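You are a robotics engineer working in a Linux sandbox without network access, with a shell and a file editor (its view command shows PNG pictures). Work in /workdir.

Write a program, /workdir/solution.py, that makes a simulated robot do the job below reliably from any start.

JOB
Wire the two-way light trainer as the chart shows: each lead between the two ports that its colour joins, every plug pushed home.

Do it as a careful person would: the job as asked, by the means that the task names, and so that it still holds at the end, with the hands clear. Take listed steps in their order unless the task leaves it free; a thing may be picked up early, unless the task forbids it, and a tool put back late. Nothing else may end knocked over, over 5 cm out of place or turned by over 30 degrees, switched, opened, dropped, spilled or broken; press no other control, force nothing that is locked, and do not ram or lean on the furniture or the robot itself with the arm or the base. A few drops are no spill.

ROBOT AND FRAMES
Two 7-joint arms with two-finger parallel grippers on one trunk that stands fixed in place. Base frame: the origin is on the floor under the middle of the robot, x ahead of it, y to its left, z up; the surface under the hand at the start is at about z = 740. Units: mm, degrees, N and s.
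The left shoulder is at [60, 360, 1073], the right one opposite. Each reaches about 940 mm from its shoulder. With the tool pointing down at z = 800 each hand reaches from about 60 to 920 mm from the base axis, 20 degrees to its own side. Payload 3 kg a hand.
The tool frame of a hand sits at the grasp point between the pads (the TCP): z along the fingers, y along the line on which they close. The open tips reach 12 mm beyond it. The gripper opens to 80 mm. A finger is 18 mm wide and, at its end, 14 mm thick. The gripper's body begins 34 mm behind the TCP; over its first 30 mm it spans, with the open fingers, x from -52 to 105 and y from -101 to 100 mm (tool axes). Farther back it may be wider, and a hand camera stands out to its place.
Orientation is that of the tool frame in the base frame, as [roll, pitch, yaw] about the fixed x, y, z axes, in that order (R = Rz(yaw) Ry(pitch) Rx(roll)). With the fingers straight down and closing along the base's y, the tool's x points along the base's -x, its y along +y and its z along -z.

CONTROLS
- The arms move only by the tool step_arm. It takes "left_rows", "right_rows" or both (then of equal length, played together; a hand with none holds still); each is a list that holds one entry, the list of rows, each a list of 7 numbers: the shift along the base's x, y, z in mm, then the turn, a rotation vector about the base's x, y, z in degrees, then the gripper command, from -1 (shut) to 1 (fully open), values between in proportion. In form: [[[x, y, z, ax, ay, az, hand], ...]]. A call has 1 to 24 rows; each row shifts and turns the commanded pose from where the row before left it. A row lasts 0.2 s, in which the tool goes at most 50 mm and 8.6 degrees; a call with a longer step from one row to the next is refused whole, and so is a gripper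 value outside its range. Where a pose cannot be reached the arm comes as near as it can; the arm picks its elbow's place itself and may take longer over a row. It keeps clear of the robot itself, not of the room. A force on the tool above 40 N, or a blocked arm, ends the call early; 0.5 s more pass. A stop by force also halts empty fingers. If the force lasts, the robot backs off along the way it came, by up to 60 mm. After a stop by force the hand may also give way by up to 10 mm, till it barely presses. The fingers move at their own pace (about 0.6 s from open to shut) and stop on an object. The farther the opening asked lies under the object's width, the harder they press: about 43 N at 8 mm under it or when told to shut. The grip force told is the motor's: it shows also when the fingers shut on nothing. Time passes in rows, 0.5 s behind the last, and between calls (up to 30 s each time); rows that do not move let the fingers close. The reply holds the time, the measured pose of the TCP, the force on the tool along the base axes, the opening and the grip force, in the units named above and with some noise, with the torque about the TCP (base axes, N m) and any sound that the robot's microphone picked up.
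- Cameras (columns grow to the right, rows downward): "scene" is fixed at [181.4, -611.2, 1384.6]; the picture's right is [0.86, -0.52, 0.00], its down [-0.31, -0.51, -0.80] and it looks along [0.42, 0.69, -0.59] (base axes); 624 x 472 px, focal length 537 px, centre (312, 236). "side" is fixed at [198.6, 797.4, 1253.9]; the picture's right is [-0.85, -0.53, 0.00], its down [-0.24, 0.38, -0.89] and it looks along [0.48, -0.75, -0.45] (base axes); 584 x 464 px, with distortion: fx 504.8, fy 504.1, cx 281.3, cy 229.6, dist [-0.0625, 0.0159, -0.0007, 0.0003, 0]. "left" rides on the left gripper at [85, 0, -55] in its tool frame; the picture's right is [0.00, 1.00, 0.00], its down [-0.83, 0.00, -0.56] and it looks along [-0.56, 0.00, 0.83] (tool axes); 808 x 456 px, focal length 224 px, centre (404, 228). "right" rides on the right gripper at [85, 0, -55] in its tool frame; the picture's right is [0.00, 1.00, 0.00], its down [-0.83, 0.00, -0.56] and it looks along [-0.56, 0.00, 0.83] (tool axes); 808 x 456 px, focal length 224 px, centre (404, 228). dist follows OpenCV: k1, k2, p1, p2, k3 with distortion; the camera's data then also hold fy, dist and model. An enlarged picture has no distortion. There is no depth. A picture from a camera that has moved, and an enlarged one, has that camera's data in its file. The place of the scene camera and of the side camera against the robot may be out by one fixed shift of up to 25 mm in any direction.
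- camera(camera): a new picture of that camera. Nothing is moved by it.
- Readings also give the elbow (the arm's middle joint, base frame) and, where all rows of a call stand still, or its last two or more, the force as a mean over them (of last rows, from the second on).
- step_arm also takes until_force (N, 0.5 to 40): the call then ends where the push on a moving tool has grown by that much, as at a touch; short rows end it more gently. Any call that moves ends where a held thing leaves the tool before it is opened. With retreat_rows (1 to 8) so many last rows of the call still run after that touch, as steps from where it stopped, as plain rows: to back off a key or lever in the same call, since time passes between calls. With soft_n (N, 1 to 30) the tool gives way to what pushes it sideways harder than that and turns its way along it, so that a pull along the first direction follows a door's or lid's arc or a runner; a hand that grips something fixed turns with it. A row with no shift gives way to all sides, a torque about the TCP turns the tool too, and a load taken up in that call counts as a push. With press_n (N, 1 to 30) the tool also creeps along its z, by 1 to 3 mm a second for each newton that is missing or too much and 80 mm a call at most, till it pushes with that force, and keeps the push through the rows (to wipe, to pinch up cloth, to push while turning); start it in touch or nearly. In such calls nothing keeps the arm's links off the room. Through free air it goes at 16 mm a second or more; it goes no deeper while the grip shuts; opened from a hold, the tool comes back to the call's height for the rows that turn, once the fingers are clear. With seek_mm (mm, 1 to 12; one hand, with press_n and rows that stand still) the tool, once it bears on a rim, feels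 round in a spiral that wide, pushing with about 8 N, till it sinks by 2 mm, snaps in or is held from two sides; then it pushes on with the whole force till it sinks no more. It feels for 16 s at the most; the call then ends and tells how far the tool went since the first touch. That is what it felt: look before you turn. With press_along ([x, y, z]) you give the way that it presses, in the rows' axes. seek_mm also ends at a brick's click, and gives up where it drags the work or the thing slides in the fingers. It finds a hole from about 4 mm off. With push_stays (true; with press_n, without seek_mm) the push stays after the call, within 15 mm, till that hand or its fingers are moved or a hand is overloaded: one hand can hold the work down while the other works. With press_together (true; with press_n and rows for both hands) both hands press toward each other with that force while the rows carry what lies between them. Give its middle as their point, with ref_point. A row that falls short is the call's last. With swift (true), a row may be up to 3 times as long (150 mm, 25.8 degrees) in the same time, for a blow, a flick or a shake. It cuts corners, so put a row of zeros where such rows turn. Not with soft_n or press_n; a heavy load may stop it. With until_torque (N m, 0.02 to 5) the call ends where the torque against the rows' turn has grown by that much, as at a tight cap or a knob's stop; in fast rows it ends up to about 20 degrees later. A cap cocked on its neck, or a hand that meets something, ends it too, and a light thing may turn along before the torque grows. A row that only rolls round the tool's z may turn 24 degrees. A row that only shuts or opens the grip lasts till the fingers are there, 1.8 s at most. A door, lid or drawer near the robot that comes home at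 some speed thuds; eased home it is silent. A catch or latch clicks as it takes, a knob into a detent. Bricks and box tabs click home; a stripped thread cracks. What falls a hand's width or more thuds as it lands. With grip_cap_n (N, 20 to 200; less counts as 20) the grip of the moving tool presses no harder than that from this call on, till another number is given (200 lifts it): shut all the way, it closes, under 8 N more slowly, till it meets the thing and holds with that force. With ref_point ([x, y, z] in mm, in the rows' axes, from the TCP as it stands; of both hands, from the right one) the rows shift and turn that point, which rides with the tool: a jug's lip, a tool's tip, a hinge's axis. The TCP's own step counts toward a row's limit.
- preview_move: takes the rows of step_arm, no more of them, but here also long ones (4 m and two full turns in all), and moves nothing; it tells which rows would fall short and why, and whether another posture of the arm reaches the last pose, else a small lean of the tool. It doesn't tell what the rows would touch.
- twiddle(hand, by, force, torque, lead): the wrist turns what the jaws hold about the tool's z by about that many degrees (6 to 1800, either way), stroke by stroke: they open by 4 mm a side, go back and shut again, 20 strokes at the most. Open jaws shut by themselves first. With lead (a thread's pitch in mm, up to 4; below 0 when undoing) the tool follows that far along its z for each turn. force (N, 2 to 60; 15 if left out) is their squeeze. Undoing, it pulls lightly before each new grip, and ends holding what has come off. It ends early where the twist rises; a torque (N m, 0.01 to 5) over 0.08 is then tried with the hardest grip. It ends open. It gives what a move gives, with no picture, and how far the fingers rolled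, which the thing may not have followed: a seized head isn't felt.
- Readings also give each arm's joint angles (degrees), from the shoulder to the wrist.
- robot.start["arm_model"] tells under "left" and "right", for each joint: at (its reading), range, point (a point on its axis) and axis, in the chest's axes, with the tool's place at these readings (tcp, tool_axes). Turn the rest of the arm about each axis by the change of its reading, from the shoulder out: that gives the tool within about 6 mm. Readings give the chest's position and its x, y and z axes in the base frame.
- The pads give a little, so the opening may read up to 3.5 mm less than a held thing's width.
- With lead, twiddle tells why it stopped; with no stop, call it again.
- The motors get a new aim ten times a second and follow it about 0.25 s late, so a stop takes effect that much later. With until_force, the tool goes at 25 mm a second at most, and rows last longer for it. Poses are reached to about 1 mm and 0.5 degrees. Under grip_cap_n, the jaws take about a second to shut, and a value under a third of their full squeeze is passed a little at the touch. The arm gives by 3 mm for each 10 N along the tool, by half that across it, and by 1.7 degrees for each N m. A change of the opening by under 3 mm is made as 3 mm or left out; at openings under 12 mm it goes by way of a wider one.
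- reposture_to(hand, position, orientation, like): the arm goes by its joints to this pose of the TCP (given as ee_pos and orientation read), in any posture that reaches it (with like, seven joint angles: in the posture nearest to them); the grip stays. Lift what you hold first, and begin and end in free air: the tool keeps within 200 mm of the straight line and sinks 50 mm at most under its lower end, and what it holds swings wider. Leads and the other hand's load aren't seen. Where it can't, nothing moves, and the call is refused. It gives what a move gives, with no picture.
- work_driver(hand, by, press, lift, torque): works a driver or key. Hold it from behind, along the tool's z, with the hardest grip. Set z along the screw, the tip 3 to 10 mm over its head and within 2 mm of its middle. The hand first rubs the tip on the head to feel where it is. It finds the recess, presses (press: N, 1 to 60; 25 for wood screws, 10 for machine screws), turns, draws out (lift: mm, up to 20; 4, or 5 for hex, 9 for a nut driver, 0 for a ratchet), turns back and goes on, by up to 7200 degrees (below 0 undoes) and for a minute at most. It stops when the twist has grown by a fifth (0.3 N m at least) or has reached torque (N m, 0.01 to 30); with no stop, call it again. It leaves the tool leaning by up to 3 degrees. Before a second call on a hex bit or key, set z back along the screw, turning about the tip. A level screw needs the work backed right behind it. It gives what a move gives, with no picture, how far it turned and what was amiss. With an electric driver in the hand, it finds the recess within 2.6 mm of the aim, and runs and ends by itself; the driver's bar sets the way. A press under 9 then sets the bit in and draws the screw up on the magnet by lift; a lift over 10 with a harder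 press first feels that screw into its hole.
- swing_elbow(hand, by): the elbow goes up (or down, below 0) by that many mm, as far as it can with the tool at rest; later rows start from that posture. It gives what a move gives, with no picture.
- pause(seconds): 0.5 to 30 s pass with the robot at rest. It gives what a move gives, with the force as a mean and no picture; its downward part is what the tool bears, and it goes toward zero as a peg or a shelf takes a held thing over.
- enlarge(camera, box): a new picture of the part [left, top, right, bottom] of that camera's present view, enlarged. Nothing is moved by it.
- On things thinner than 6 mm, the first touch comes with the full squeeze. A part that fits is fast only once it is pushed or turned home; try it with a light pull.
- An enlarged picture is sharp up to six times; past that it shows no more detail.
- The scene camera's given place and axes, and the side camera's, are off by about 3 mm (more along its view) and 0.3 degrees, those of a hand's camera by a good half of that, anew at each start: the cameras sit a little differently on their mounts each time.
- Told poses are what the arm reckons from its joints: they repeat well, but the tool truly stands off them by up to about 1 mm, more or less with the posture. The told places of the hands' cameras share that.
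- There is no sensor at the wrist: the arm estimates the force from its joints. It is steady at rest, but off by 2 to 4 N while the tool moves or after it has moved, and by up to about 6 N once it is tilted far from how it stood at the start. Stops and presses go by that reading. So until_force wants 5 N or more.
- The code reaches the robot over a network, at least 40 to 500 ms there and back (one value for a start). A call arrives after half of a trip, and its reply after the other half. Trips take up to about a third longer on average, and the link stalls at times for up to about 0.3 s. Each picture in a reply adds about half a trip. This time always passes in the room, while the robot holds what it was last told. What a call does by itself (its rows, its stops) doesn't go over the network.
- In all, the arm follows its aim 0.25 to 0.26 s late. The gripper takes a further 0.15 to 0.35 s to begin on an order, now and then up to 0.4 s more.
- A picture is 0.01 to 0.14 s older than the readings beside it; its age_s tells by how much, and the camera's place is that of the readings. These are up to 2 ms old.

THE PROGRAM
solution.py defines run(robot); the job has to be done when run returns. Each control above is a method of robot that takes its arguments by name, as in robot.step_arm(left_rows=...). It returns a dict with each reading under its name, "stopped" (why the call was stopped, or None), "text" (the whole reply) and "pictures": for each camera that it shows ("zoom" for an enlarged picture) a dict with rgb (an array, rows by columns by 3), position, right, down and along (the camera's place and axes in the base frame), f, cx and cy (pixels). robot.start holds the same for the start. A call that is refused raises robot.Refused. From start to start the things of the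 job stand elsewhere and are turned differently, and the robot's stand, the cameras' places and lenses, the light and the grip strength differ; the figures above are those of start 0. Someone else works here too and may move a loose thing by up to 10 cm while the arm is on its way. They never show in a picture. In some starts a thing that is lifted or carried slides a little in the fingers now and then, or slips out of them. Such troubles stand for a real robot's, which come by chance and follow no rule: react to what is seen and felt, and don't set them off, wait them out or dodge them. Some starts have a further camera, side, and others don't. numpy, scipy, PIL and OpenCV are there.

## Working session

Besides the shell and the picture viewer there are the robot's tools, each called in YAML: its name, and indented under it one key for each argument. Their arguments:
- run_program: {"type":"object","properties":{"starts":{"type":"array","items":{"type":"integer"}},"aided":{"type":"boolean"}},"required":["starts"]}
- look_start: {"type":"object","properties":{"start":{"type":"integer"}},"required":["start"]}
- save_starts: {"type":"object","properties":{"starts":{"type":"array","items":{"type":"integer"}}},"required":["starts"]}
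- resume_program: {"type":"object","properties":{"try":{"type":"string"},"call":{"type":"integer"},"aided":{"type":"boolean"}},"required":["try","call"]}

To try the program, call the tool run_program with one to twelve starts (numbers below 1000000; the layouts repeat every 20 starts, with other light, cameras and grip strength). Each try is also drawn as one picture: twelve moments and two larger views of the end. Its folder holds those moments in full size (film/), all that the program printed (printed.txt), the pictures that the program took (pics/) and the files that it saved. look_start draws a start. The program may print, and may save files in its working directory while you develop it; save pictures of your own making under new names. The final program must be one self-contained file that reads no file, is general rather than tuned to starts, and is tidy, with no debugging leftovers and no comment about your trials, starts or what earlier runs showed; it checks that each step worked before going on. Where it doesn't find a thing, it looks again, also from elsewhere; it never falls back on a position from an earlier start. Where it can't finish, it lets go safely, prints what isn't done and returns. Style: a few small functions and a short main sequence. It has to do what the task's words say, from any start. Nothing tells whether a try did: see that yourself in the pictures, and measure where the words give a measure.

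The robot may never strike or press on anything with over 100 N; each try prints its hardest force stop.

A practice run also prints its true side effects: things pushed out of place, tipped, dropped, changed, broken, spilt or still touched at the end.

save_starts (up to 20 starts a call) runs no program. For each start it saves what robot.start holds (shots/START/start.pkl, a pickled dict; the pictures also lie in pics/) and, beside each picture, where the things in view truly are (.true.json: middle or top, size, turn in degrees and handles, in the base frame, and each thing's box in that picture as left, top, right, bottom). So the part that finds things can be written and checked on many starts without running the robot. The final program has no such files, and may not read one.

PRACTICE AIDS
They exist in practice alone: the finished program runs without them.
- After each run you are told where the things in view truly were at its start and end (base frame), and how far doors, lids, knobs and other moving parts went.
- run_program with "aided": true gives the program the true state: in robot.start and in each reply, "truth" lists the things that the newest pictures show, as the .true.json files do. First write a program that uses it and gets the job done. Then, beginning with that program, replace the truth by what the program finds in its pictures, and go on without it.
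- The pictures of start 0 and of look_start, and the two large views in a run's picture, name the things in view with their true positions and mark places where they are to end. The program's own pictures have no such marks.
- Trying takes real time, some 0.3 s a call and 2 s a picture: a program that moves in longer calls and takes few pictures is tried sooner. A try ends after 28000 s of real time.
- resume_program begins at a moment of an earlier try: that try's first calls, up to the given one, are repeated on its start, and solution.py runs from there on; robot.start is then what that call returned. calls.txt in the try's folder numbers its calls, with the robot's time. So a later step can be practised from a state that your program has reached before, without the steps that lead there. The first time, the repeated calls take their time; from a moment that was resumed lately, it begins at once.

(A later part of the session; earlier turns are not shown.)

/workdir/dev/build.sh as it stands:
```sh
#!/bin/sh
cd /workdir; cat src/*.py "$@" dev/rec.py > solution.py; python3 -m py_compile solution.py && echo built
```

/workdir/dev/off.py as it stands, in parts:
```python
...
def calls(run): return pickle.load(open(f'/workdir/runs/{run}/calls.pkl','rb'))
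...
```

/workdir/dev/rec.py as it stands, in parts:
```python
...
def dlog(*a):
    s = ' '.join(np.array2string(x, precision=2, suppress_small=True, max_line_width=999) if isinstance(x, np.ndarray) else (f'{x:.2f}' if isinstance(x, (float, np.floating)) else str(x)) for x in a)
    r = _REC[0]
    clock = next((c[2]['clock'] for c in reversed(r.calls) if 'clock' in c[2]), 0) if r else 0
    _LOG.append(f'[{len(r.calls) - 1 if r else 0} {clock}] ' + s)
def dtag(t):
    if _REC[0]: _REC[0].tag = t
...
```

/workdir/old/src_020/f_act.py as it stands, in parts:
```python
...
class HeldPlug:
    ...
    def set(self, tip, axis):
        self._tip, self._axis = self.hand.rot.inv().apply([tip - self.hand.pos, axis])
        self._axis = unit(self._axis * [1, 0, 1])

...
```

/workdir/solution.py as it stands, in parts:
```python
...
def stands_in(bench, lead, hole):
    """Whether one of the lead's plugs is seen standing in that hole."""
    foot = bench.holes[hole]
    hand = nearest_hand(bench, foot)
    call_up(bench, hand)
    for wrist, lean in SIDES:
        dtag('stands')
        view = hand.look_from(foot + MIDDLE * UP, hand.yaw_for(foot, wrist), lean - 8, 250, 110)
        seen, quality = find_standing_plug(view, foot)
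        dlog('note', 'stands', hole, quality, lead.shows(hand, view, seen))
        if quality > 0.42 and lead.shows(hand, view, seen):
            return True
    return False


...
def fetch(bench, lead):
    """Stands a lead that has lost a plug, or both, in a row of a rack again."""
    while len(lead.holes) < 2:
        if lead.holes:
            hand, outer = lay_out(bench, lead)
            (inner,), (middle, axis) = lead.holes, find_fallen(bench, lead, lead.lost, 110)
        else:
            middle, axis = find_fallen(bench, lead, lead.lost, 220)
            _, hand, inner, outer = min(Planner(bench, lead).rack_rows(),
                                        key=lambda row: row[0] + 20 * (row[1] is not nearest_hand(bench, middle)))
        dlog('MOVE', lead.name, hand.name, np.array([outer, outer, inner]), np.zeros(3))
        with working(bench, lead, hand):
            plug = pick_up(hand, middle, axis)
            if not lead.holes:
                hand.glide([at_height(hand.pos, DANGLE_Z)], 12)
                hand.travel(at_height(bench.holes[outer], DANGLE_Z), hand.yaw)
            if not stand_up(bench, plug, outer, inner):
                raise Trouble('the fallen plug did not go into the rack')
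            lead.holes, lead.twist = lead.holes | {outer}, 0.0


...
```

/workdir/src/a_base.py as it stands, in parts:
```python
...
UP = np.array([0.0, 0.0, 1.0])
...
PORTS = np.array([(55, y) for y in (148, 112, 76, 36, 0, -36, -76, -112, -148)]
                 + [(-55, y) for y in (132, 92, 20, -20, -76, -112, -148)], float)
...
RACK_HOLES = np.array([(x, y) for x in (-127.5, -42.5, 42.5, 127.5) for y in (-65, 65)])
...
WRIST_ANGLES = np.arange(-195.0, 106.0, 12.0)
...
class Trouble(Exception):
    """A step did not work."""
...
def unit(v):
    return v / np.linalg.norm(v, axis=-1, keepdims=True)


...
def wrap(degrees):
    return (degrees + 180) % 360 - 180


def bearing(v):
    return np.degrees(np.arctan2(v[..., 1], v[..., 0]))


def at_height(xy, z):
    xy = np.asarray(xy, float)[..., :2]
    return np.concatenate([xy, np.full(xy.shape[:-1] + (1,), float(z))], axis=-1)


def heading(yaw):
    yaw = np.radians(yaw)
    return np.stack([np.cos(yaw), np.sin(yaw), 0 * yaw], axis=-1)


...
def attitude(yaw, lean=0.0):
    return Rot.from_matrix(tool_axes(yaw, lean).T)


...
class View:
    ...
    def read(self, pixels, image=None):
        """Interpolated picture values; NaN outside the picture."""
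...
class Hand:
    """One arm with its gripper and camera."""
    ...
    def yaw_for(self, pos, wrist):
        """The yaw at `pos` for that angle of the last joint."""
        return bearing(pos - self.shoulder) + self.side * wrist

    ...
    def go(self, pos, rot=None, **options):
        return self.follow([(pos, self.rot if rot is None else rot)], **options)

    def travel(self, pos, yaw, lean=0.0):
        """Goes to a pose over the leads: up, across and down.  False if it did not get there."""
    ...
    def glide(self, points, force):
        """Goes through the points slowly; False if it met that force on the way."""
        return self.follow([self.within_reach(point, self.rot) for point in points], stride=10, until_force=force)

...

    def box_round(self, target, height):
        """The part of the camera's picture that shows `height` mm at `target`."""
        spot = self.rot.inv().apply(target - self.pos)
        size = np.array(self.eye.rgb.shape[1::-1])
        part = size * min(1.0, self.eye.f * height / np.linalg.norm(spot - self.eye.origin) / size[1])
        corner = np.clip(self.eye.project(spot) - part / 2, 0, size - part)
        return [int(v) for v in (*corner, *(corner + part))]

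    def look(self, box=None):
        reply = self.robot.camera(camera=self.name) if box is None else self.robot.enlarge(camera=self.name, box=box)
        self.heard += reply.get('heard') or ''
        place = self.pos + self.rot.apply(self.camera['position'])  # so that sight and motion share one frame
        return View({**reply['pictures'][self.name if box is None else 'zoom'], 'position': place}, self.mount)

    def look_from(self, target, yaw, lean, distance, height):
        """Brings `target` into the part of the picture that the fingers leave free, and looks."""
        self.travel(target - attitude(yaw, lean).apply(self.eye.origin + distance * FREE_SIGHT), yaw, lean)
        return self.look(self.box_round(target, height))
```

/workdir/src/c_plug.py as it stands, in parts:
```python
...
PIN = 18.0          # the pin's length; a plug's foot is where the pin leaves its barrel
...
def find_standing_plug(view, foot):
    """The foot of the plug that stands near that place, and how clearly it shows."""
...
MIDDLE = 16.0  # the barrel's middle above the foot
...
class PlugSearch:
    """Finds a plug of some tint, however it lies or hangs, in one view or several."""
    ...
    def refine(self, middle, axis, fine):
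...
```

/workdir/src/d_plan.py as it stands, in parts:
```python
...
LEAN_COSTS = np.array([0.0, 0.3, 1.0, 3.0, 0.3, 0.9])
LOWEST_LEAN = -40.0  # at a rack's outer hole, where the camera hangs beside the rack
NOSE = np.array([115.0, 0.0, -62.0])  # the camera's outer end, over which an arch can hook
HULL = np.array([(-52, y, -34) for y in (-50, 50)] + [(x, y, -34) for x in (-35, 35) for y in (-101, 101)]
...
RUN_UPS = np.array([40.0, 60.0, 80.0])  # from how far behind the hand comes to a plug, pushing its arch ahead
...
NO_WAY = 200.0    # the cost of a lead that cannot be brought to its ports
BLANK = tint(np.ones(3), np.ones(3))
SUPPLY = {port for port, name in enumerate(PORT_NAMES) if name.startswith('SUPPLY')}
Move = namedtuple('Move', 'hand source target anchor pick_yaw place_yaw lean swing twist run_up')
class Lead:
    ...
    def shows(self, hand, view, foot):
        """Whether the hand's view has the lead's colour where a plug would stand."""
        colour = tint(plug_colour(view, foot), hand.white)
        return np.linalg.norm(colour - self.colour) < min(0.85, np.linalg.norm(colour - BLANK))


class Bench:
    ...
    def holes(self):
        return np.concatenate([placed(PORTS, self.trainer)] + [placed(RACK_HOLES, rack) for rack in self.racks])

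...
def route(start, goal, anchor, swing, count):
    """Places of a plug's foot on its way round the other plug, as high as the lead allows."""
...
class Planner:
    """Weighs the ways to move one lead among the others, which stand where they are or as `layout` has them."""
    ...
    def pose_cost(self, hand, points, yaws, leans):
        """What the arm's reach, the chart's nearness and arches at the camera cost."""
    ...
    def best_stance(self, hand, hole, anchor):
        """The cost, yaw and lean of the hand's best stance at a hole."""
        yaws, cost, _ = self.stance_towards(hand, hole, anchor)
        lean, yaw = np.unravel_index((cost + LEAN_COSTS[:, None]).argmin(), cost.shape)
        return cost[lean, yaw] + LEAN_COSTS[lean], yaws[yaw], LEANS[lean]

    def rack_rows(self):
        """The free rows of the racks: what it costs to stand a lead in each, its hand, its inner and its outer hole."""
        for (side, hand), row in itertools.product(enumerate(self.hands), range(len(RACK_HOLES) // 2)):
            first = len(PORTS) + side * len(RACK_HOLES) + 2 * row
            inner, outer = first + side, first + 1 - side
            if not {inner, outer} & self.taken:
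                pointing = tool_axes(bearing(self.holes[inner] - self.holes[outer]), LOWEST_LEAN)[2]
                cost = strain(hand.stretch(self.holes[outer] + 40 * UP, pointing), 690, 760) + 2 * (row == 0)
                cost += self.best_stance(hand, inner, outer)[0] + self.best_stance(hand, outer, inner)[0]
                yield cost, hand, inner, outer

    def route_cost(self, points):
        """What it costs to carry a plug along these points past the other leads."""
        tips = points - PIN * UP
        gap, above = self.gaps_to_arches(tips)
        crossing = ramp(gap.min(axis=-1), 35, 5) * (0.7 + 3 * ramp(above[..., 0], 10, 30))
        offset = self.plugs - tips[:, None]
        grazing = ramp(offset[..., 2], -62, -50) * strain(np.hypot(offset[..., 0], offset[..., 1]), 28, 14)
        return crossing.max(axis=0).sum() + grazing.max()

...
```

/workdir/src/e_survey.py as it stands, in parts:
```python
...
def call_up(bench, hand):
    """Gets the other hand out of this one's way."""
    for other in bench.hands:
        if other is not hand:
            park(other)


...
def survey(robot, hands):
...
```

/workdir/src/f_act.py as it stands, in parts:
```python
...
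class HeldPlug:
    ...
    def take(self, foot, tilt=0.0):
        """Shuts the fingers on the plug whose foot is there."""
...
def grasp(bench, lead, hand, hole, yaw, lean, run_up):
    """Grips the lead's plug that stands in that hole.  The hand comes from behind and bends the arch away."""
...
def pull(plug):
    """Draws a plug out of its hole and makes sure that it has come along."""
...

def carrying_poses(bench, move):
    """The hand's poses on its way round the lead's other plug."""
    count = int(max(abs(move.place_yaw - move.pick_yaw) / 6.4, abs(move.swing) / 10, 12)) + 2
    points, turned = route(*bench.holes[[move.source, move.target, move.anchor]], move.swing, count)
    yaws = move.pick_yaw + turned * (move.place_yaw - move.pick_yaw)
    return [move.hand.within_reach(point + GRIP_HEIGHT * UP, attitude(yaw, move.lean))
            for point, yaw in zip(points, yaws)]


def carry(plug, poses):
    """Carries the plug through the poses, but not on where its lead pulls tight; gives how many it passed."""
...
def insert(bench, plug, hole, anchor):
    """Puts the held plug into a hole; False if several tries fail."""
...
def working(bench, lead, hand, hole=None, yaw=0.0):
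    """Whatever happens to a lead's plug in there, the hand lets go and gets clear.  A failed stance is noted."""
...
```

```bash
cd /workdir; cat dev/find_test.py; ls runs | tail -30
```

```text
import sys; sys.path.insert(0,'/workdir/dev')
from drops import *
if os.path.exists('/workdir/tmp/loose.py'): exec(open('/workdir/tmp/loose.py').read())
D=load(); sub=[int(x) for x in sys.argv[1].split(',')]; ids=[int(x) for x in sys.argv[2:]] or [i for i in range(len(D)) if i not in(3,10,18,29,31,34,6,17,49)]
ims=[]; t0=time.time()
for i in ids:
    d=D[i]; V=[View(d['pics'][k],d['mount'][d['hand']]) for k in sub]
    S=PlugSearch(V,d['white'][d['hand']],d['leads'][d['lead']][2])
    def allowed(p):
        q=(p[...,:2]-d['T'][:2])@turn2(d['T'][3]); on=(q[...,0]>-82)&(q[...,0]<138)&(abs(q[...,1])<170)
        return (np.linalg.norm(p-d['anchor']-22*UP,axis=-1)>22)&(q[...,0]<210)&(p[...,2]>np.where(on,782,740))
    s,m,a=S.anywhere((d['spot']+d['anchor'])/2,180,allowed); sa=S.score(d['anchor']+16*UP,UP)
    e='' if not d['true'] else f"err {(m-5*a-d['true']['centre']).round()} dt {np.degrees(np.arccos(a[2]))-d['true']['tilt']:.0f}"
    print(i,d['name'][:3],f'{s:.2f} anc {sa:.2f} t{np.degrees(np.arccos(a[2])):.0f}',e,end=' | ')
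    v=V[1]; im=d['pics'][sub[1]]['rgb'][:,:,::-1].copy(); p=v.project(m).astype(int)
    cv2.line(im,tuple(map(int,v.project(m-34*a))),tuple(map(int,v.project(m+24*a))),(255,255,255),1); cv2.circle(im,tuple(map(int,v.project(m-34*a))),3,(0,0,255),-1)
    im=np.pad(im,((100,100),(100,100),(0,0))); p=np.clip(p,0,[808,456]); im=im[p[1]+20:p[1]+180,p[0]+20:p[0]+180].copy(); cv2.putText(im,f'{i} {s:.2f}',(2,14),0,.5,(0,255,255),1); ims.append(im)
print(time.time()-t0); mont(ims,9,190,out='/workdir/tmp/a.jpg',gamma=.7)
027_start38
027_start39
028_start14
029_start0
029_start1
029_start11
029_start13
029_start15
029_start2
029_start3
029_start4
029_start5
029_start6
029_start7
029_start9
030_start0
030_start1
030_start2
030_start3
031_start0
032_start0
033_start0
034_start0
034_start1
034_start11
034_start15
034_start3
034_start5
034_start6
034_start9
```

```bash
cd /workdir && export OMP_NUM_THREADS=1 && python dev/hang_test.py 2 $(seq 0 47) 2>&1 | awk '{printf "%s %s %s t%s d%s %s; ", $1,substr($2,1,3),$4,$6,$8,$11} END {print ""}'; grep -n "rack" runs/033_start0/printed.txt | head; cat runs/033_start0/printed.txt | head -20
```

```text
0 bro 0.72 t25 d1 16; 1 gre 1.23 t18 d3 16; 2 red 1.08 t17 d-19 16; 3 yel 1.17 t17 d-5 ; 4 ora 0.93 t19 d9 ; 5 blu 1.05 t18 d-0 16; 6 bro 0.73 t33 d3 16; 7 gre 1.19 t17 d-4 15; 8 bla 1.10 t22 d-36 15; 9 ora 1.17 t21 d35 ; 10 pur 1.23 t18 d-1 ; 11 blu 1.22 t16 d2 15; 12 red 1.16 t16 d-2 15; 13 gre 1.23 t18 d-24 16; 14 bro 0.74 t19 d74 16; 15 pur 1.23 t17 d2 ; 16 ora 1.00 t17 d47 ; 17 blu 1.24 t17 d-7 15; 18 bro 0.57 t35 d1 16; 19 red 1.16 t18 d1 16; 20 gre 0.97 t20 d-31 16; 21 blu 1.23 t20 d29 19; 22 ora 0.90 t19 d-3 ; 23 pur 1.26 t20 d33 ; 24 bro 0.76 t20 d1 17; 25 bla 1.02 t22 d-2 17; 26 gre 0.60 t23 d17 63; 27 yel 1.18 t22 d6 ; 28 ora 0.98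 t33 d-42 ; 29 pur 1.27 t20 d14 ; 30 red 1.06 t17 d1 16; 31 bro 0.69 t29 d5 16; 32 bla 1.07 t19 d-19 16; 33 pur 1.31 t16 d-6 ; 34 ora 0.72 t31 d29 ; 35 blu 1.14 t16 d-1 16; 36 bro 0.75 t35 d91 32; 37 gre 1.24 t16 d-4 15; 38 red 0.96 t15 d1 14; 39 pur 1.00 t21 d131 ; 40 blu 1.19 t18 d4 16; 41 ora 1.11 t16 d-5 ; 42 bla 0.93 t22 d130 17; 43 red 1.12 t18 d-15 16; 44 gre 1.26 t16 d-39 16; 45 ora 1.07 t16 d-37 ; 46 blu 1.14 t21 d-11 16; 47 yel 1.16 t22 d-28 ; [[ 0.3 2.81] t d ; [ 5.8 23.87] t d ; [ 0.5 8.6 t82.20274591445923 d ; 

start [-2. -1.  3.] -5.0 27 | 0,8 [-2. -1.  3.] -5.0 27 | 40,12 [-10.  -1.  -0.] -3.0 26 | 80,28 [-11.  -2.   0.] -3.0 22 | 110,50 [-11.  -6.  -0.] 0.0 19 | 130,80 [-156.   32.  -74.] -3.0 34 | 140,120 [-138.   13. -117.] -3.0 26 | 130,160 [-132.   11. -158.] -4.0 27 | 
start [ 2. -1.  3.] -3.0 27 | 0,8 [ 2. -1.  3.] -3.0 27 | 40,10 [-1.  1. -3.] -3.0 20 | 80,20 [ -1.   2. -15.] 4.0 4 | 110,34 [ -3.   1. -17.] 2.0 4 | 140,55 [ -4.   1. -17.] 2.0 5 | 160,80 [ -3.   1. -18.] 1.0 4 | 170,120 [  0.   1. -18.] 1.0 0 | 130,160 [ -1.  -1. -18.] 4.0 4 | 
start [2. 0. 2.] -6.0 26 | 0,8 [-1.  1. -2.] -8.0 29 | 40,20 [-1.  1. -3.] -7.0 27 | 70,45 [-1.  1. -3.] -7.0 31 | 95,80 [-1.  1. -2.] -7.0 36 | 115,120 [-2.  1. -2.] -7.0 41 | 130,160 [-1.  1. -2.] -7.0 42 | 
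```

```bash
cd /workdir && cp -r src old/src_034 && python - <<'E'
import re
p='src/d_plan.py'; s=open(p).read()
a=s.index("    def rack_rows(self):"); b=s.index("    def route_cost(self, points):")
s=s[:a]+'''    def threading(self, hand, hang=HANG, slant=0.0):
        """The best way to stand a plug that hangs from the hand in its rack: cost, hole, the hole's mate, yaw.

        At yaw 0 the plug's tip is `hang` from the hand, and its top leans towards `slant`.
        """
        first, ways = len(PORTS) + self.hands.index(hand) * len(RACK_HOLES), [(NO_WAY, None, None, None)]
        for hole in range(first, first + len(RACK_HOLES)):
            mate = hole ^ 1
            if not {hole, mate} & self.taken:
                yaws = hand.yaw_for(self.holes[hole], WRIST_ANGLES[2:-2])
                start = self.holes[hole] - Rot.from_euler('z', yaws[:, None], degrees=True).apply(hang)
                end = start - RIGHTING[-1, 0] * heading(yaws + slant) - RIGHTING[-1, 1] * UP
                cost = self.pose_cost(hand, np.array([start + 20 * UP, end]), yaws, HANG_LEAN).sum(axis=0)
                cost += np.abs(wrap(yaws + slant - bearing(self.holes[hole] - self.holes[mate]))) / 30
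                cost += sum(4 for failure in self.bench.failures if failure[1] == hole)
                ways.append((cost.min() + self.best_stance(hand, mate, hole)[0], hole, mate, yaws[cost.argmin()]))
        return min(ways, key=lambda way: way[0])

'''+s[b:]
s=s.replace("LOWEST_LEAN = -40.0  # at a rack's outer hole, where the camera hangs beside the rack\n","")
s=s.replace("BLANK = tint","""HANG = np.array([30.0, 0.0, -250.0])  # the usual place of a plug's tip that hangs from a hand by its lead
HANG_LEAN = -18.0                     # with this lean the camera sees it
RIGHTING = np.array([(0, 8), (40, 10), (80, 20), (110, 34), (140, 55)])  # back and down: stands it up on its tip
BLANK = tint""")
open(p,'w').write(s)

p='src/f_act.py'; s=open(p).read()
s=s.replace('''def carrying_poses(bench, move):
    """The hand's poses on its way round the lead's other plug."""''','''def carrying_poses(bench, move, start):
    """The hand's poses on the way round the lead's other plug, for a plug whose foot starts there."""''')
s=s.replace("route(*bench.holes[[move.source, move.target, move.anchor]], move.swing, count)","route(start, *bench.holes[[move.target, move.anchor]], move.swing, count)")
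s=s.replace("carrying_poses(bench, move)\n","carrying_poses(bench, move, bench.holes[move.source])\n")
open(p,'w').write(s)

p='src/a_base.py'; s=open(p).read()
s=s.replace('''    def box_round(self, target, height):''','''    def rest(self, seconds):
        self.take(self.robot.pause(seconds=seconds))

    def box_round(self, target, height):''')
open(p,'w').write(s)
E
cat > src/g_fetch.py <<'E'


# ---------------------------------------------------------------- getting a fallen plug back
# The lead is lifted by one plug.  The other one then hangs below it and is lowered into a rack.

HANG_Z = 1160.0  # a hand at this height lifts a whole lead clear of the others
SIDES = ((0, -15), (-60, -15), (60, -15), (-120, 0))  # wrist angles and leans for looking at a place from all round


def nearest_hand(bench, place):
    return min(bench.hands, key=lambda hand: np.linalg.norm(place - hand.shoulder))


def seen_standing(lead, hand, view, foot):
    seen, quality = find_standing_plug(view, foot)
    dlog('note', 'stands', seen - foot, quality, lead.shows(hand, view, seen))
    return quality > 0.42 and lead.shows(hand, view, seen)


def stands_in(bench, lead, hole):
    """Whether one of the lead's plugs is seen standing in that hole."""
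    foot = bench.holes[hole]
    hand = nearest_hand(bench, foot)
    call_up(bench, hand)
    dtag('stands')
    views = (hand.look_from(foot + MIDDLE * UP, hand.yaw_for(foot, wrist), lean - 8, 250, 110) for wrist, lean in SIDES)
    return any(seen_standing(lead, hand, view, foot) for view in views)


class HangingPlug:
    """The plug that hangs from a hand by its lead.  Its middle and its tip are counted from the hand's place."""

    def __init__(self, bench, lead, hand):
        self.hand = hand
        self.tints = lead.colour, [other.colour for other in bench.leads if other is not lead]

    @property
    def tip(self):
        return self.middle - (MIDDLE + PIN) * self.axis

    def search(self, near, height):
        self.view = self.hand.look(self.hand.box_round(self.hand.pos + near, height))
        return PlugSearch([self.view], self.hand.white, *self.tints)

    def find(self):
        """Lets it come to rest and looks for it; False if it is not seen."""
        hand = self.hand
        hand.rest(3)
        for height in (190, 300):
            search = self.search(25 * heading(hand.yaw) - 205 * UP, height)
            grid = np.mgrid[-100:100:2, -100:100:2, 0:1].transpose(1, 2, 3, 0) + hand.pos - 215 * UP
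            sights = [unit(point - self.view.origin) for point in (grid, hand.pos + hand.rot.apply([0, 0, 18]))]
            grid[sights[0] @ sights[1] > 0.984] = np.nan
            score, middle, self.axis = search.find(grid, 0.72)
            self.middle = middle - hand.pos
            dlog('note', 'hangs', score, self.tip, np.degrees(np.arccos(self.axis[2])), wrap(bearing(self.axis) - hand.yaw))
            if score > 0.5:
                return True
        return False

    def follow(self):
        """Looks at it closely; gives the pixels of its two ends."""
        search = self.search(self.middle, 150)
        rough = search.refine(self.hand.pos + self.middle, self.axis, False)
        _, middle, axis = search.refine(*rough[1:], True)
        return middle - self.hand.pos, axis

    def hangs_at(self, z):
        """Corrects its distance from the camera, knowing that its tip hangs at that level under the hand."""
        sight = self.hand.pos + self.tip - self.view.origin
        self.middle = self.middle + sight * (z - self.tip[2]) / sight[2]

    def bring(self, place):
        self.hand.go(place - self.tip, stride=5)

    def feel_down(self, place):
        """Lowers it on to a flat place till it is seen to give way; gives how far its tip hangs under the hand."""
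        def ends(middle, axis):
            return unit(hand.pos + middle + np.outer([-MIDDLE - PIN, MIDDLE], axis) - self.view.origin)

        hand = self.hand
        self.bring(place + 22 * UP)
        hand.rest(2)
        self.middle, self.axis = self.follow()
        for _ in range(12):
            hand.go(hand.pos - 4 * UP, stride=2)
            moved = 290 * np.linalg.norm(ends(*self.follow()) - ends(self.middle, self.axis), axis=1)
            dlog('feel', hand.pos[2] + self.tip[2] - place[2], moved)
            if moved.max() > 2.5:
                break
        return place[2] - hand.pos[2] - 5


def thread(bench, lead, hand, hole, mate, yaw):
    """Lowers the plug that hangs from the hand into a rack's hole and stands it up there; False if that fails."""
    plug, foot = HangingPlug(bench, lead, hand), bench.holes[hole]
    flat = foot + 0.25 * (bench.holes[mate] - foot)
    for short, aside in ((3, 0), (5, 0), (2, 1.5), (2, -1.5)):
        dtag('hang')
        hand.travel(flat + 45 * UP - attitude(yaw).apply(HANG * [-1, 1, -1]), yaw, HANG_LEAN)
        if not plug.find():
            continue
        dtag('feel')
        level = plug.feel_down(flat)
        plug.hangs_at(level)
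        hand.go(hand.pos + 18 * UP, stride=5)
        slant = bearing(plug.axis)
        place = foot + short * heading(slant) + aside * heading(slant + 90)
        dtag('aim')
        plug.bring(place + 9 * UP)
        hand.rest(3)
        plug.middle, plug.axis = plug.follow()
        plug.hangs_at(level)
        plug.bring(place + 3 * UP)
        hand.rest(2)
        start = hand.pos
        dlog('note', 'aimed', plug.tip, hand.pos + plug.tip - foot, slant - hand.yaw); hand.look(hand.box_round(foot + MIDDLE * UP, 110))
        arc = [(start - back * heading(slant) - down * UP, hand.rot) for back, down in RIGHTING]
        dtag('right')
        hand.follow(arc, stride=4)
        if seen_standing(lead, hand, hand.look(hand.box_round(foot + MIDDLE * UP, 110)), foot):
            return True
        hand.follow(arc[-2::-1] + [(start + 45 * UP, hand.rot)], stride=8)
    return False


def hang_up(bench, lead, hand):
    """Lifts the held lead clear and takes it over the hand's rack; gives the holes for it and the yaw to work at."""
    planner, plug = Planner(bench, lead), HangingPlug(bench, lead, hand)
    dtag('dangle')
    hand.glide([at_height(hand.pos, HANG_Z)], 12)
    _, hole, mate, yaw = planner.threading(hand)
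    hand.travel(at_height((bench.holes[hole] + bench.holes[mate]) / 2, HANG_Z), yaw, HANG_LEAN)
    if plug.find():
        hang = Rot.from_euler('z', -yaw, degrees=True).apply(plug.tip)
        _, hole, mate, yaw = planner.threading(hand, hang, bearing(plug.axis) - yaw)
    return hole, mate, yaw


def rerack(bench, lead):
    """Takes a lead by its standing plug and stands both its plugs in a rack."""
    (source,), planner = lead.holes, Planner(bench, lead)
    towards = min(set(range(len(bench.holes))) - {source}, key=lambda hole: np.linalg.norm(bench.holes[hole] - lead.lost))
    hand = min(bench.hands, key=lambda hand: planner.best_stance(hand, source, towards)[0] + planner.threading(hand)[0])
    _, yaw, lean = planner.best_stance(hand, source, towards)
    dlog('MOVE', lead.name, hand.name, np.array([source, source, towards]), np.array([yaw, 0, lean]).round())
    with working(bench, lead, hand, source, yaw):
        plug = grasp(bench, lead, hand, source, yaw, lean, RUN_UPS[-1])
        pull(plug)
        lead.holes, lead.twist = frozenset(), 0.0
        hole, mate, yaw = hang_up(bench, lead, hand)
        threaded = thread(bench, lead, hand, hole, mate, yaw)
        _, yaw, plug.lean = planner.best_stance(hand, mate, hole)
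        swing = wrap(bearing(bench.holes[mate] - bench.holes[hole]) - bearing(hand.pos - bench.holes[hole]))
        move = Move(hand, None, mate, hole, hand.yaw, yaw, plug.lean, swing, 0.0, 0.0)
        carry(plug, carrying_poses(bench, move, hand.pos - 70 * UP))
        lead.holes = frozenset((hole, mate))
        if not insert(bench, plug, mate, hole) or not threaded:
            raise Trouble('the lead did not go into the rack')


def fetch(bench, lead):
    """Stands a lead that has lost a plug, or both, in a row of a rack again."""
    if not lead.holes:
        raise Trouble('both plugs are loose')
    if len(lead.holes) == 1:
        rerack(bench, lead)
E
cat > dev/e18.py <<'E'

# ---- dev: rerack leads straight from the racks
def run(robot):
    global find_standing_plug
    hands = [Hand(robot, 'left'), Hand(robot, 'right')]
    bench = survey(robot, hands)
    rng = np.random.default_rng(int(abs(bench.trainer[0]) * 1000 + bench.hands[0].white[0] * 100))
    real = HangingPlug.follow
    def follow(self):
        r = real(self)
        T = [t for t in self.hand.robot.calls[-1][2].get('truth', []) if t['name'] == name[0] + ' plug' and np.linalg.norm(t['centre'] - self.hand.pos) > 60]
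        if T:
            t = T[0]; axis = np.cos(np.radians(t['tilt'])) * UP + np.sin(np.radians(t['tilt'])) * heading(t['yaw'])
            dlog('true', np.array(t['centre']) - 29 * axis - self.hand.pos, t['tilt'], r[0] - 34 * r[1])
        return r
    HangingPlug.follow = follow
    name = ['']
    for k in rng.permutation(8)[:3]:
        lead, = [l for l in bench.leads if 16 + 2 * k in l.holes]
        name[0] = 'red green black brown blue orange purple yellow'.split()[k]
        hole = 16 + 2 * k + rng.integers(2)
        lead.holes, lead.lost = frozenset([hole]), bench.holes[hole ^ 1]
        try:
            rerack(bench, lead); print(name[0], [stands_in(bench, lead, h) for h in lead.holes])
        except Trouble as t:
            print(name[0], t); break
E
dev/build.sh dev/e18.py && python dev/fake.py
```

```text
built
undefined set()
attrs {'fun'}
unused set()
```

run_program:
  starts: [0,1,12,5]
  aided: true

```text
start 0: the program ran to its end; ended at 744 s after 385 calls; force stops 0; side effects: none; picture: runs/035_start0/film.png
truly, at the start (base frame, mm): red lead middle [524.0, 354.0, 850.0]; red plug middle [524.0, 419.0, 773.0], turned -90.0 degrees; red plug middle [524.0, 289.0, 773.0], turned -90.0 degrees; green lead middle [609.0, 354.0, 850.0]; green plug middle [609.0, 419.0, 773.0], turned -90.0 degrees; green plug middle [609.0, 289.0, 773.0], turned -90.0 degrees; black lead middle [694.0, 354.0, 850.0]; black plug middle [694.0, 419.0, 773.0], turned -90.0 degrees; black plug middle [694.0, 289.0, 773.0], turned -90.0 degrees; brown lead middle [779.0, 354.0, 850.0]; brown plug middle [779.0, 419.0, 773.0], turned -90.0 degrees; brown plug middle [779.0, 289.0, 773.0], turned -90.0 degrees; blue lead middle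 [524.0, -246.0, 850.0]; blue plug middle [524.0, -181.0, 773.0], turned -90.0 degrees; blue plug middle [524.0, -311.0, 773.0], turned -90.0 degrees; orange lead middle [609.0, -246.0, 850.0]
truly, at the end (base frame, mm): red lead middle [465.0, 372.0, 750.0]; red plug middle [487.0, 406.0, 746.0], turned -179.0 degrees; red plug middle [543.0, 374.0, 768.0], turned -44.0 degrees; green lead middle [617.0, 355.0, 849.0]; green plug middle [609.0, 419.0, 773.0], turned -84.0 degrees; green plug middle [610.0, 288.0, 773.0], turned -98.0 degrees; black lead middle [677.0, 461.0, 753.0]; black plug middle [728.0, 409.0, 768.0], turned 83.0 degrees; black plug middle [701.0, 448.0, 746.0], turned -75.0 degrees; brown lead middle [779.0, 354.0, 850.0]; brown plug middle [779.0, 419.0, 773.0], turned -89.0 degrees; brown plug middle [779.0, 289.0, 773.0], turned -89.0 degrees; blue lead middle [524.0, -246.0, 850.0]; blue plug middle [524.0, -181.0, 773.0], turned -90.0 degrees; blue plug middle [524.0, -311.0, 773.0], turned -90.0 degrees; orange lead middle [609.0, -246.0, 850.0]
yellow [False, False]
black [False, False]
red [False, False]

start 1: the program ran to its end; ended at 410 s after 188 calls; force stops 0; side effects: none; picture: runs/035_start1/film.png
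truly, at the start (base frame, mm): red lead middle [424.0, 154.0, 850.0]; red plug middle [424.0, 219.0, 773.0], turned -90.0 degrees; red plug middle [424.0, 89.0, 773.0], turned -90.0 degrees; green lead middle [509.0, 154.0, 850.0]; green plug middle [509.0, 219.0, 773.0], turned -90.0 degrees; green plug middle [509.0, 89.0, 773.0], turned -90.0 degrees; black lead middle [594.0, 154.0, 850.0]; black plug middle [594.0, 219.0, 773.0], turned -90.0 degrees; black plug middle [594.0, 89.0, 773.0], turned -90.0 degrees; brown lead middle [679.0, 154.0, 850.0]; brown plug middle [679.0, 219.0, 773.0], turned -90.0 degrees; brown plug middle [679.0, 89.0, 773.0], turned -90.0 degrees; blue lead middle [424.0, -446.0, 850.0]; blue plug middle [424.0, -381.0, 773.0], turned -90.0 degrees; blue plug middle [424.0, -511.0, 773.0], turned -90.0 degrees; orange lead middle [509.0, -446.0, 850.0]
truly, at the end (base frame, mm): red lead middle [424.0, 154.0, 850.0]; red plug middle [424.0, 219.0, 773.0], turned -90.0 degrees; red plug middle [424.0, 89.0, 773.0], turned -90.0 degrees; green lead middle [530.0, 159.0, 842.0]; green plug middle [510.0, 220.0, 773.0], turned -75.0 degrees; green plug middle [510.0, 88.0, 773.0], turned -104.0 degrees; black lead middle [627.0, 227.0, 760.0]; black plug middle [543.0, 303.0, 746.0], turned -94.0 degrees; black plug middle [605.0, 101.0, 768.0], turned -46.0 degrees; brown lead middle [679.0, 154.0, 850.0]; brown plug middle [679.0, 219.0, 773.0], turned -90.0 degrees; brown plug middle [679.0, 89.0, 773.0], turned -90.0 degrees; blue lead middle [424.0, -446.0, 850.0]; blue plug middle [424.0, -381.0, 773.0], turned -90.0 degrees; blue plug middle [424.0, -511.0, 773.0], turned -90.0 degrees; orange lead middle [509.0, -446.0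, 850.0]
black the lead did not go into the rack

start 12: the program ran to its end; ended at 337 s after 147 calls; force stops 0; side effects: none; picture: runs/035_start12/film.png
truly, at the start (base frame, mm): red lead middle [624.0, 254.0, 850.0]; red plug middle [624.0, 319.0, 773.0], turned -90.0 degrees; red plug middle [624.0, 189.0, 773.0], turned -90.0 degrees; green lead middle [709.0, 254.0, 850.0]; green plug middle [709.0, 319.0, 773.0], turned -90.0 degrees; green plug middle [709.0, 189.0, 773.0], turned -90.0 degrees; black lead middle [794.0, 254.0, 850.0]; black plug middle [794.0, 319.0, 773.0], turned -90.0 degrees; black plug middle [794.0, 189.0, 773.0], turned -90.0 degrees; brown lead middle [879.0, 254.0, 850.0]; brown plug middle [879.0, 319.0, 773.0], turned -90.0 degrees; brown plug middle [879.0, 189.0, 773.0], turned -90.0 degrees; blue lead middle [624.0, -346.0, 850.0]; blue plug middle [624.0, -281.0, 773.0], turned -90.0 degrees; blue plug middle [624.0, -411.0, 773.0], turned -90.0 degrees; orange lead middle [709.0, -346.0, 850.0]
truly, at the end (base frame, mm): red lead middle [664.0, 327.0, 761.0]; red plug middle [613.0, 245.0, 768.0], turned 101.0 degrees; red plug middle [606.0, 358.0, 756.0], turned -173.0 degrees; green lead middle [710.0, 261.0, 841.0]; green plug middle [709.0, 320.0, 773.0], turned -89.0 degrees; green plug middle [709.0, 189.0, 773.0], turned -90.0 degrees; black lead middle [794.0, 254.0, 850.0]; black plug middle [794.0, 319.0, 773.0], turned -90.0 degrees; black plug middle [794.0, 189.0, 773.0], turned -90.0 degrees; brown lead middle [879.0, 254.0, 850.0]; brown plug middle [879.0, 319.0, 773.0], turned -90.0 degrees; brown plug middle [879.0, 189.0, 773.0], turned -90.0 degrees; blue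 lead middle [624.0, -346.0, 850.0]; blue plug middle [624.0, -281.0, 773.0], turned -90.0 degrees; blue plug middle [624.0, -411.0, 773.0], turned -90.0 degrees; orange lead middle [709.0, -346.0, 850.0]
red the lead did not go into the rack

start 5: the program ran to its end; ended at 299 s after 143 calls; force stops 0; side effects: none; picture: runs/035_start5/film.png
truly, at the start (base frame, mm): red lead middle [574.0, 204.0, 850.0]; red plug middle [574.0, 269.0, 773.0], turned -90.0 degrees; red plug middle [574.0, 139.0, 773.0], turned -90.0 degrees; green lead middle [659.0, 204.0, 850.0]; green plug middle [659.0, 269.0, 773.0], turned -90.0 degrees; green plug middle [659.0, 139.0, 773.0], turned -90.0 degrees; black lead middle [744.0, 204.0, 850.0]; black plug middle [744.0, 269.0, 773.0], turned -90.0 degrees; black plug middle [744.0, 139.0, 773.0], turned -90.0 degrees; brown lead middle [829.0, 204.0, 850.0]; brown plug middle [829.0, 269.0, 773.0], turned -90.0 degrees; brown plug middle [829.0, 139.0, 773.0], turned -90.0 degrees; blue lead middle [574.0, -396.0, 850.0]; blue plug middle [574.0, -331.0, 773.0], turned -90.0 degrees; blue plug middle [574.0, -461.0, 773.0], turned -90.0 degrees; orange lead middle [659.0, -396.0, 850.0]
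truly, at the end (base frame, mm): red lead middle [574.0, 204.0, 850.0]; red plug middle [574.0, 269.0, 773.0], turned -90.0 degrees; red plug middle [574.0, 139.0, 773.0], turned -90.0 degrees; green lead middle [659.0, 204.0, 850.0]; green plug middle [659.0, 269.0, 773.0], turned -90.0 degrees; green plug middle [659.0, 139.0, 773.0], turned -90.0 degrees; black lead middle [744.0, 203.0, 850.0]; black plug middle [744.0, 269.0, 773.0], turned -90.0 degrees; black plug middle [744.0, 139.0, 773.0], turned -90.0 degrees; brown lead middle [852.0, 297.0, 750.0]; brown plug middle [785.0, 318.0, 746.0], turned 4.0 degrees; brown plug middle [810.0, 217.0, 768.0], turned -77.0 degrees; blue lead middle [574.0, -396.0, 850.0]; blue plug middle [574.0, -331.0, 773.0], turned -90.0 degrees; blue plug middle [574.0, -461.0, 773.0], turned -90.0 degrees; orange lead middle [659.0, -396.0, 850.0]
brown the lead did not go into the rack
```

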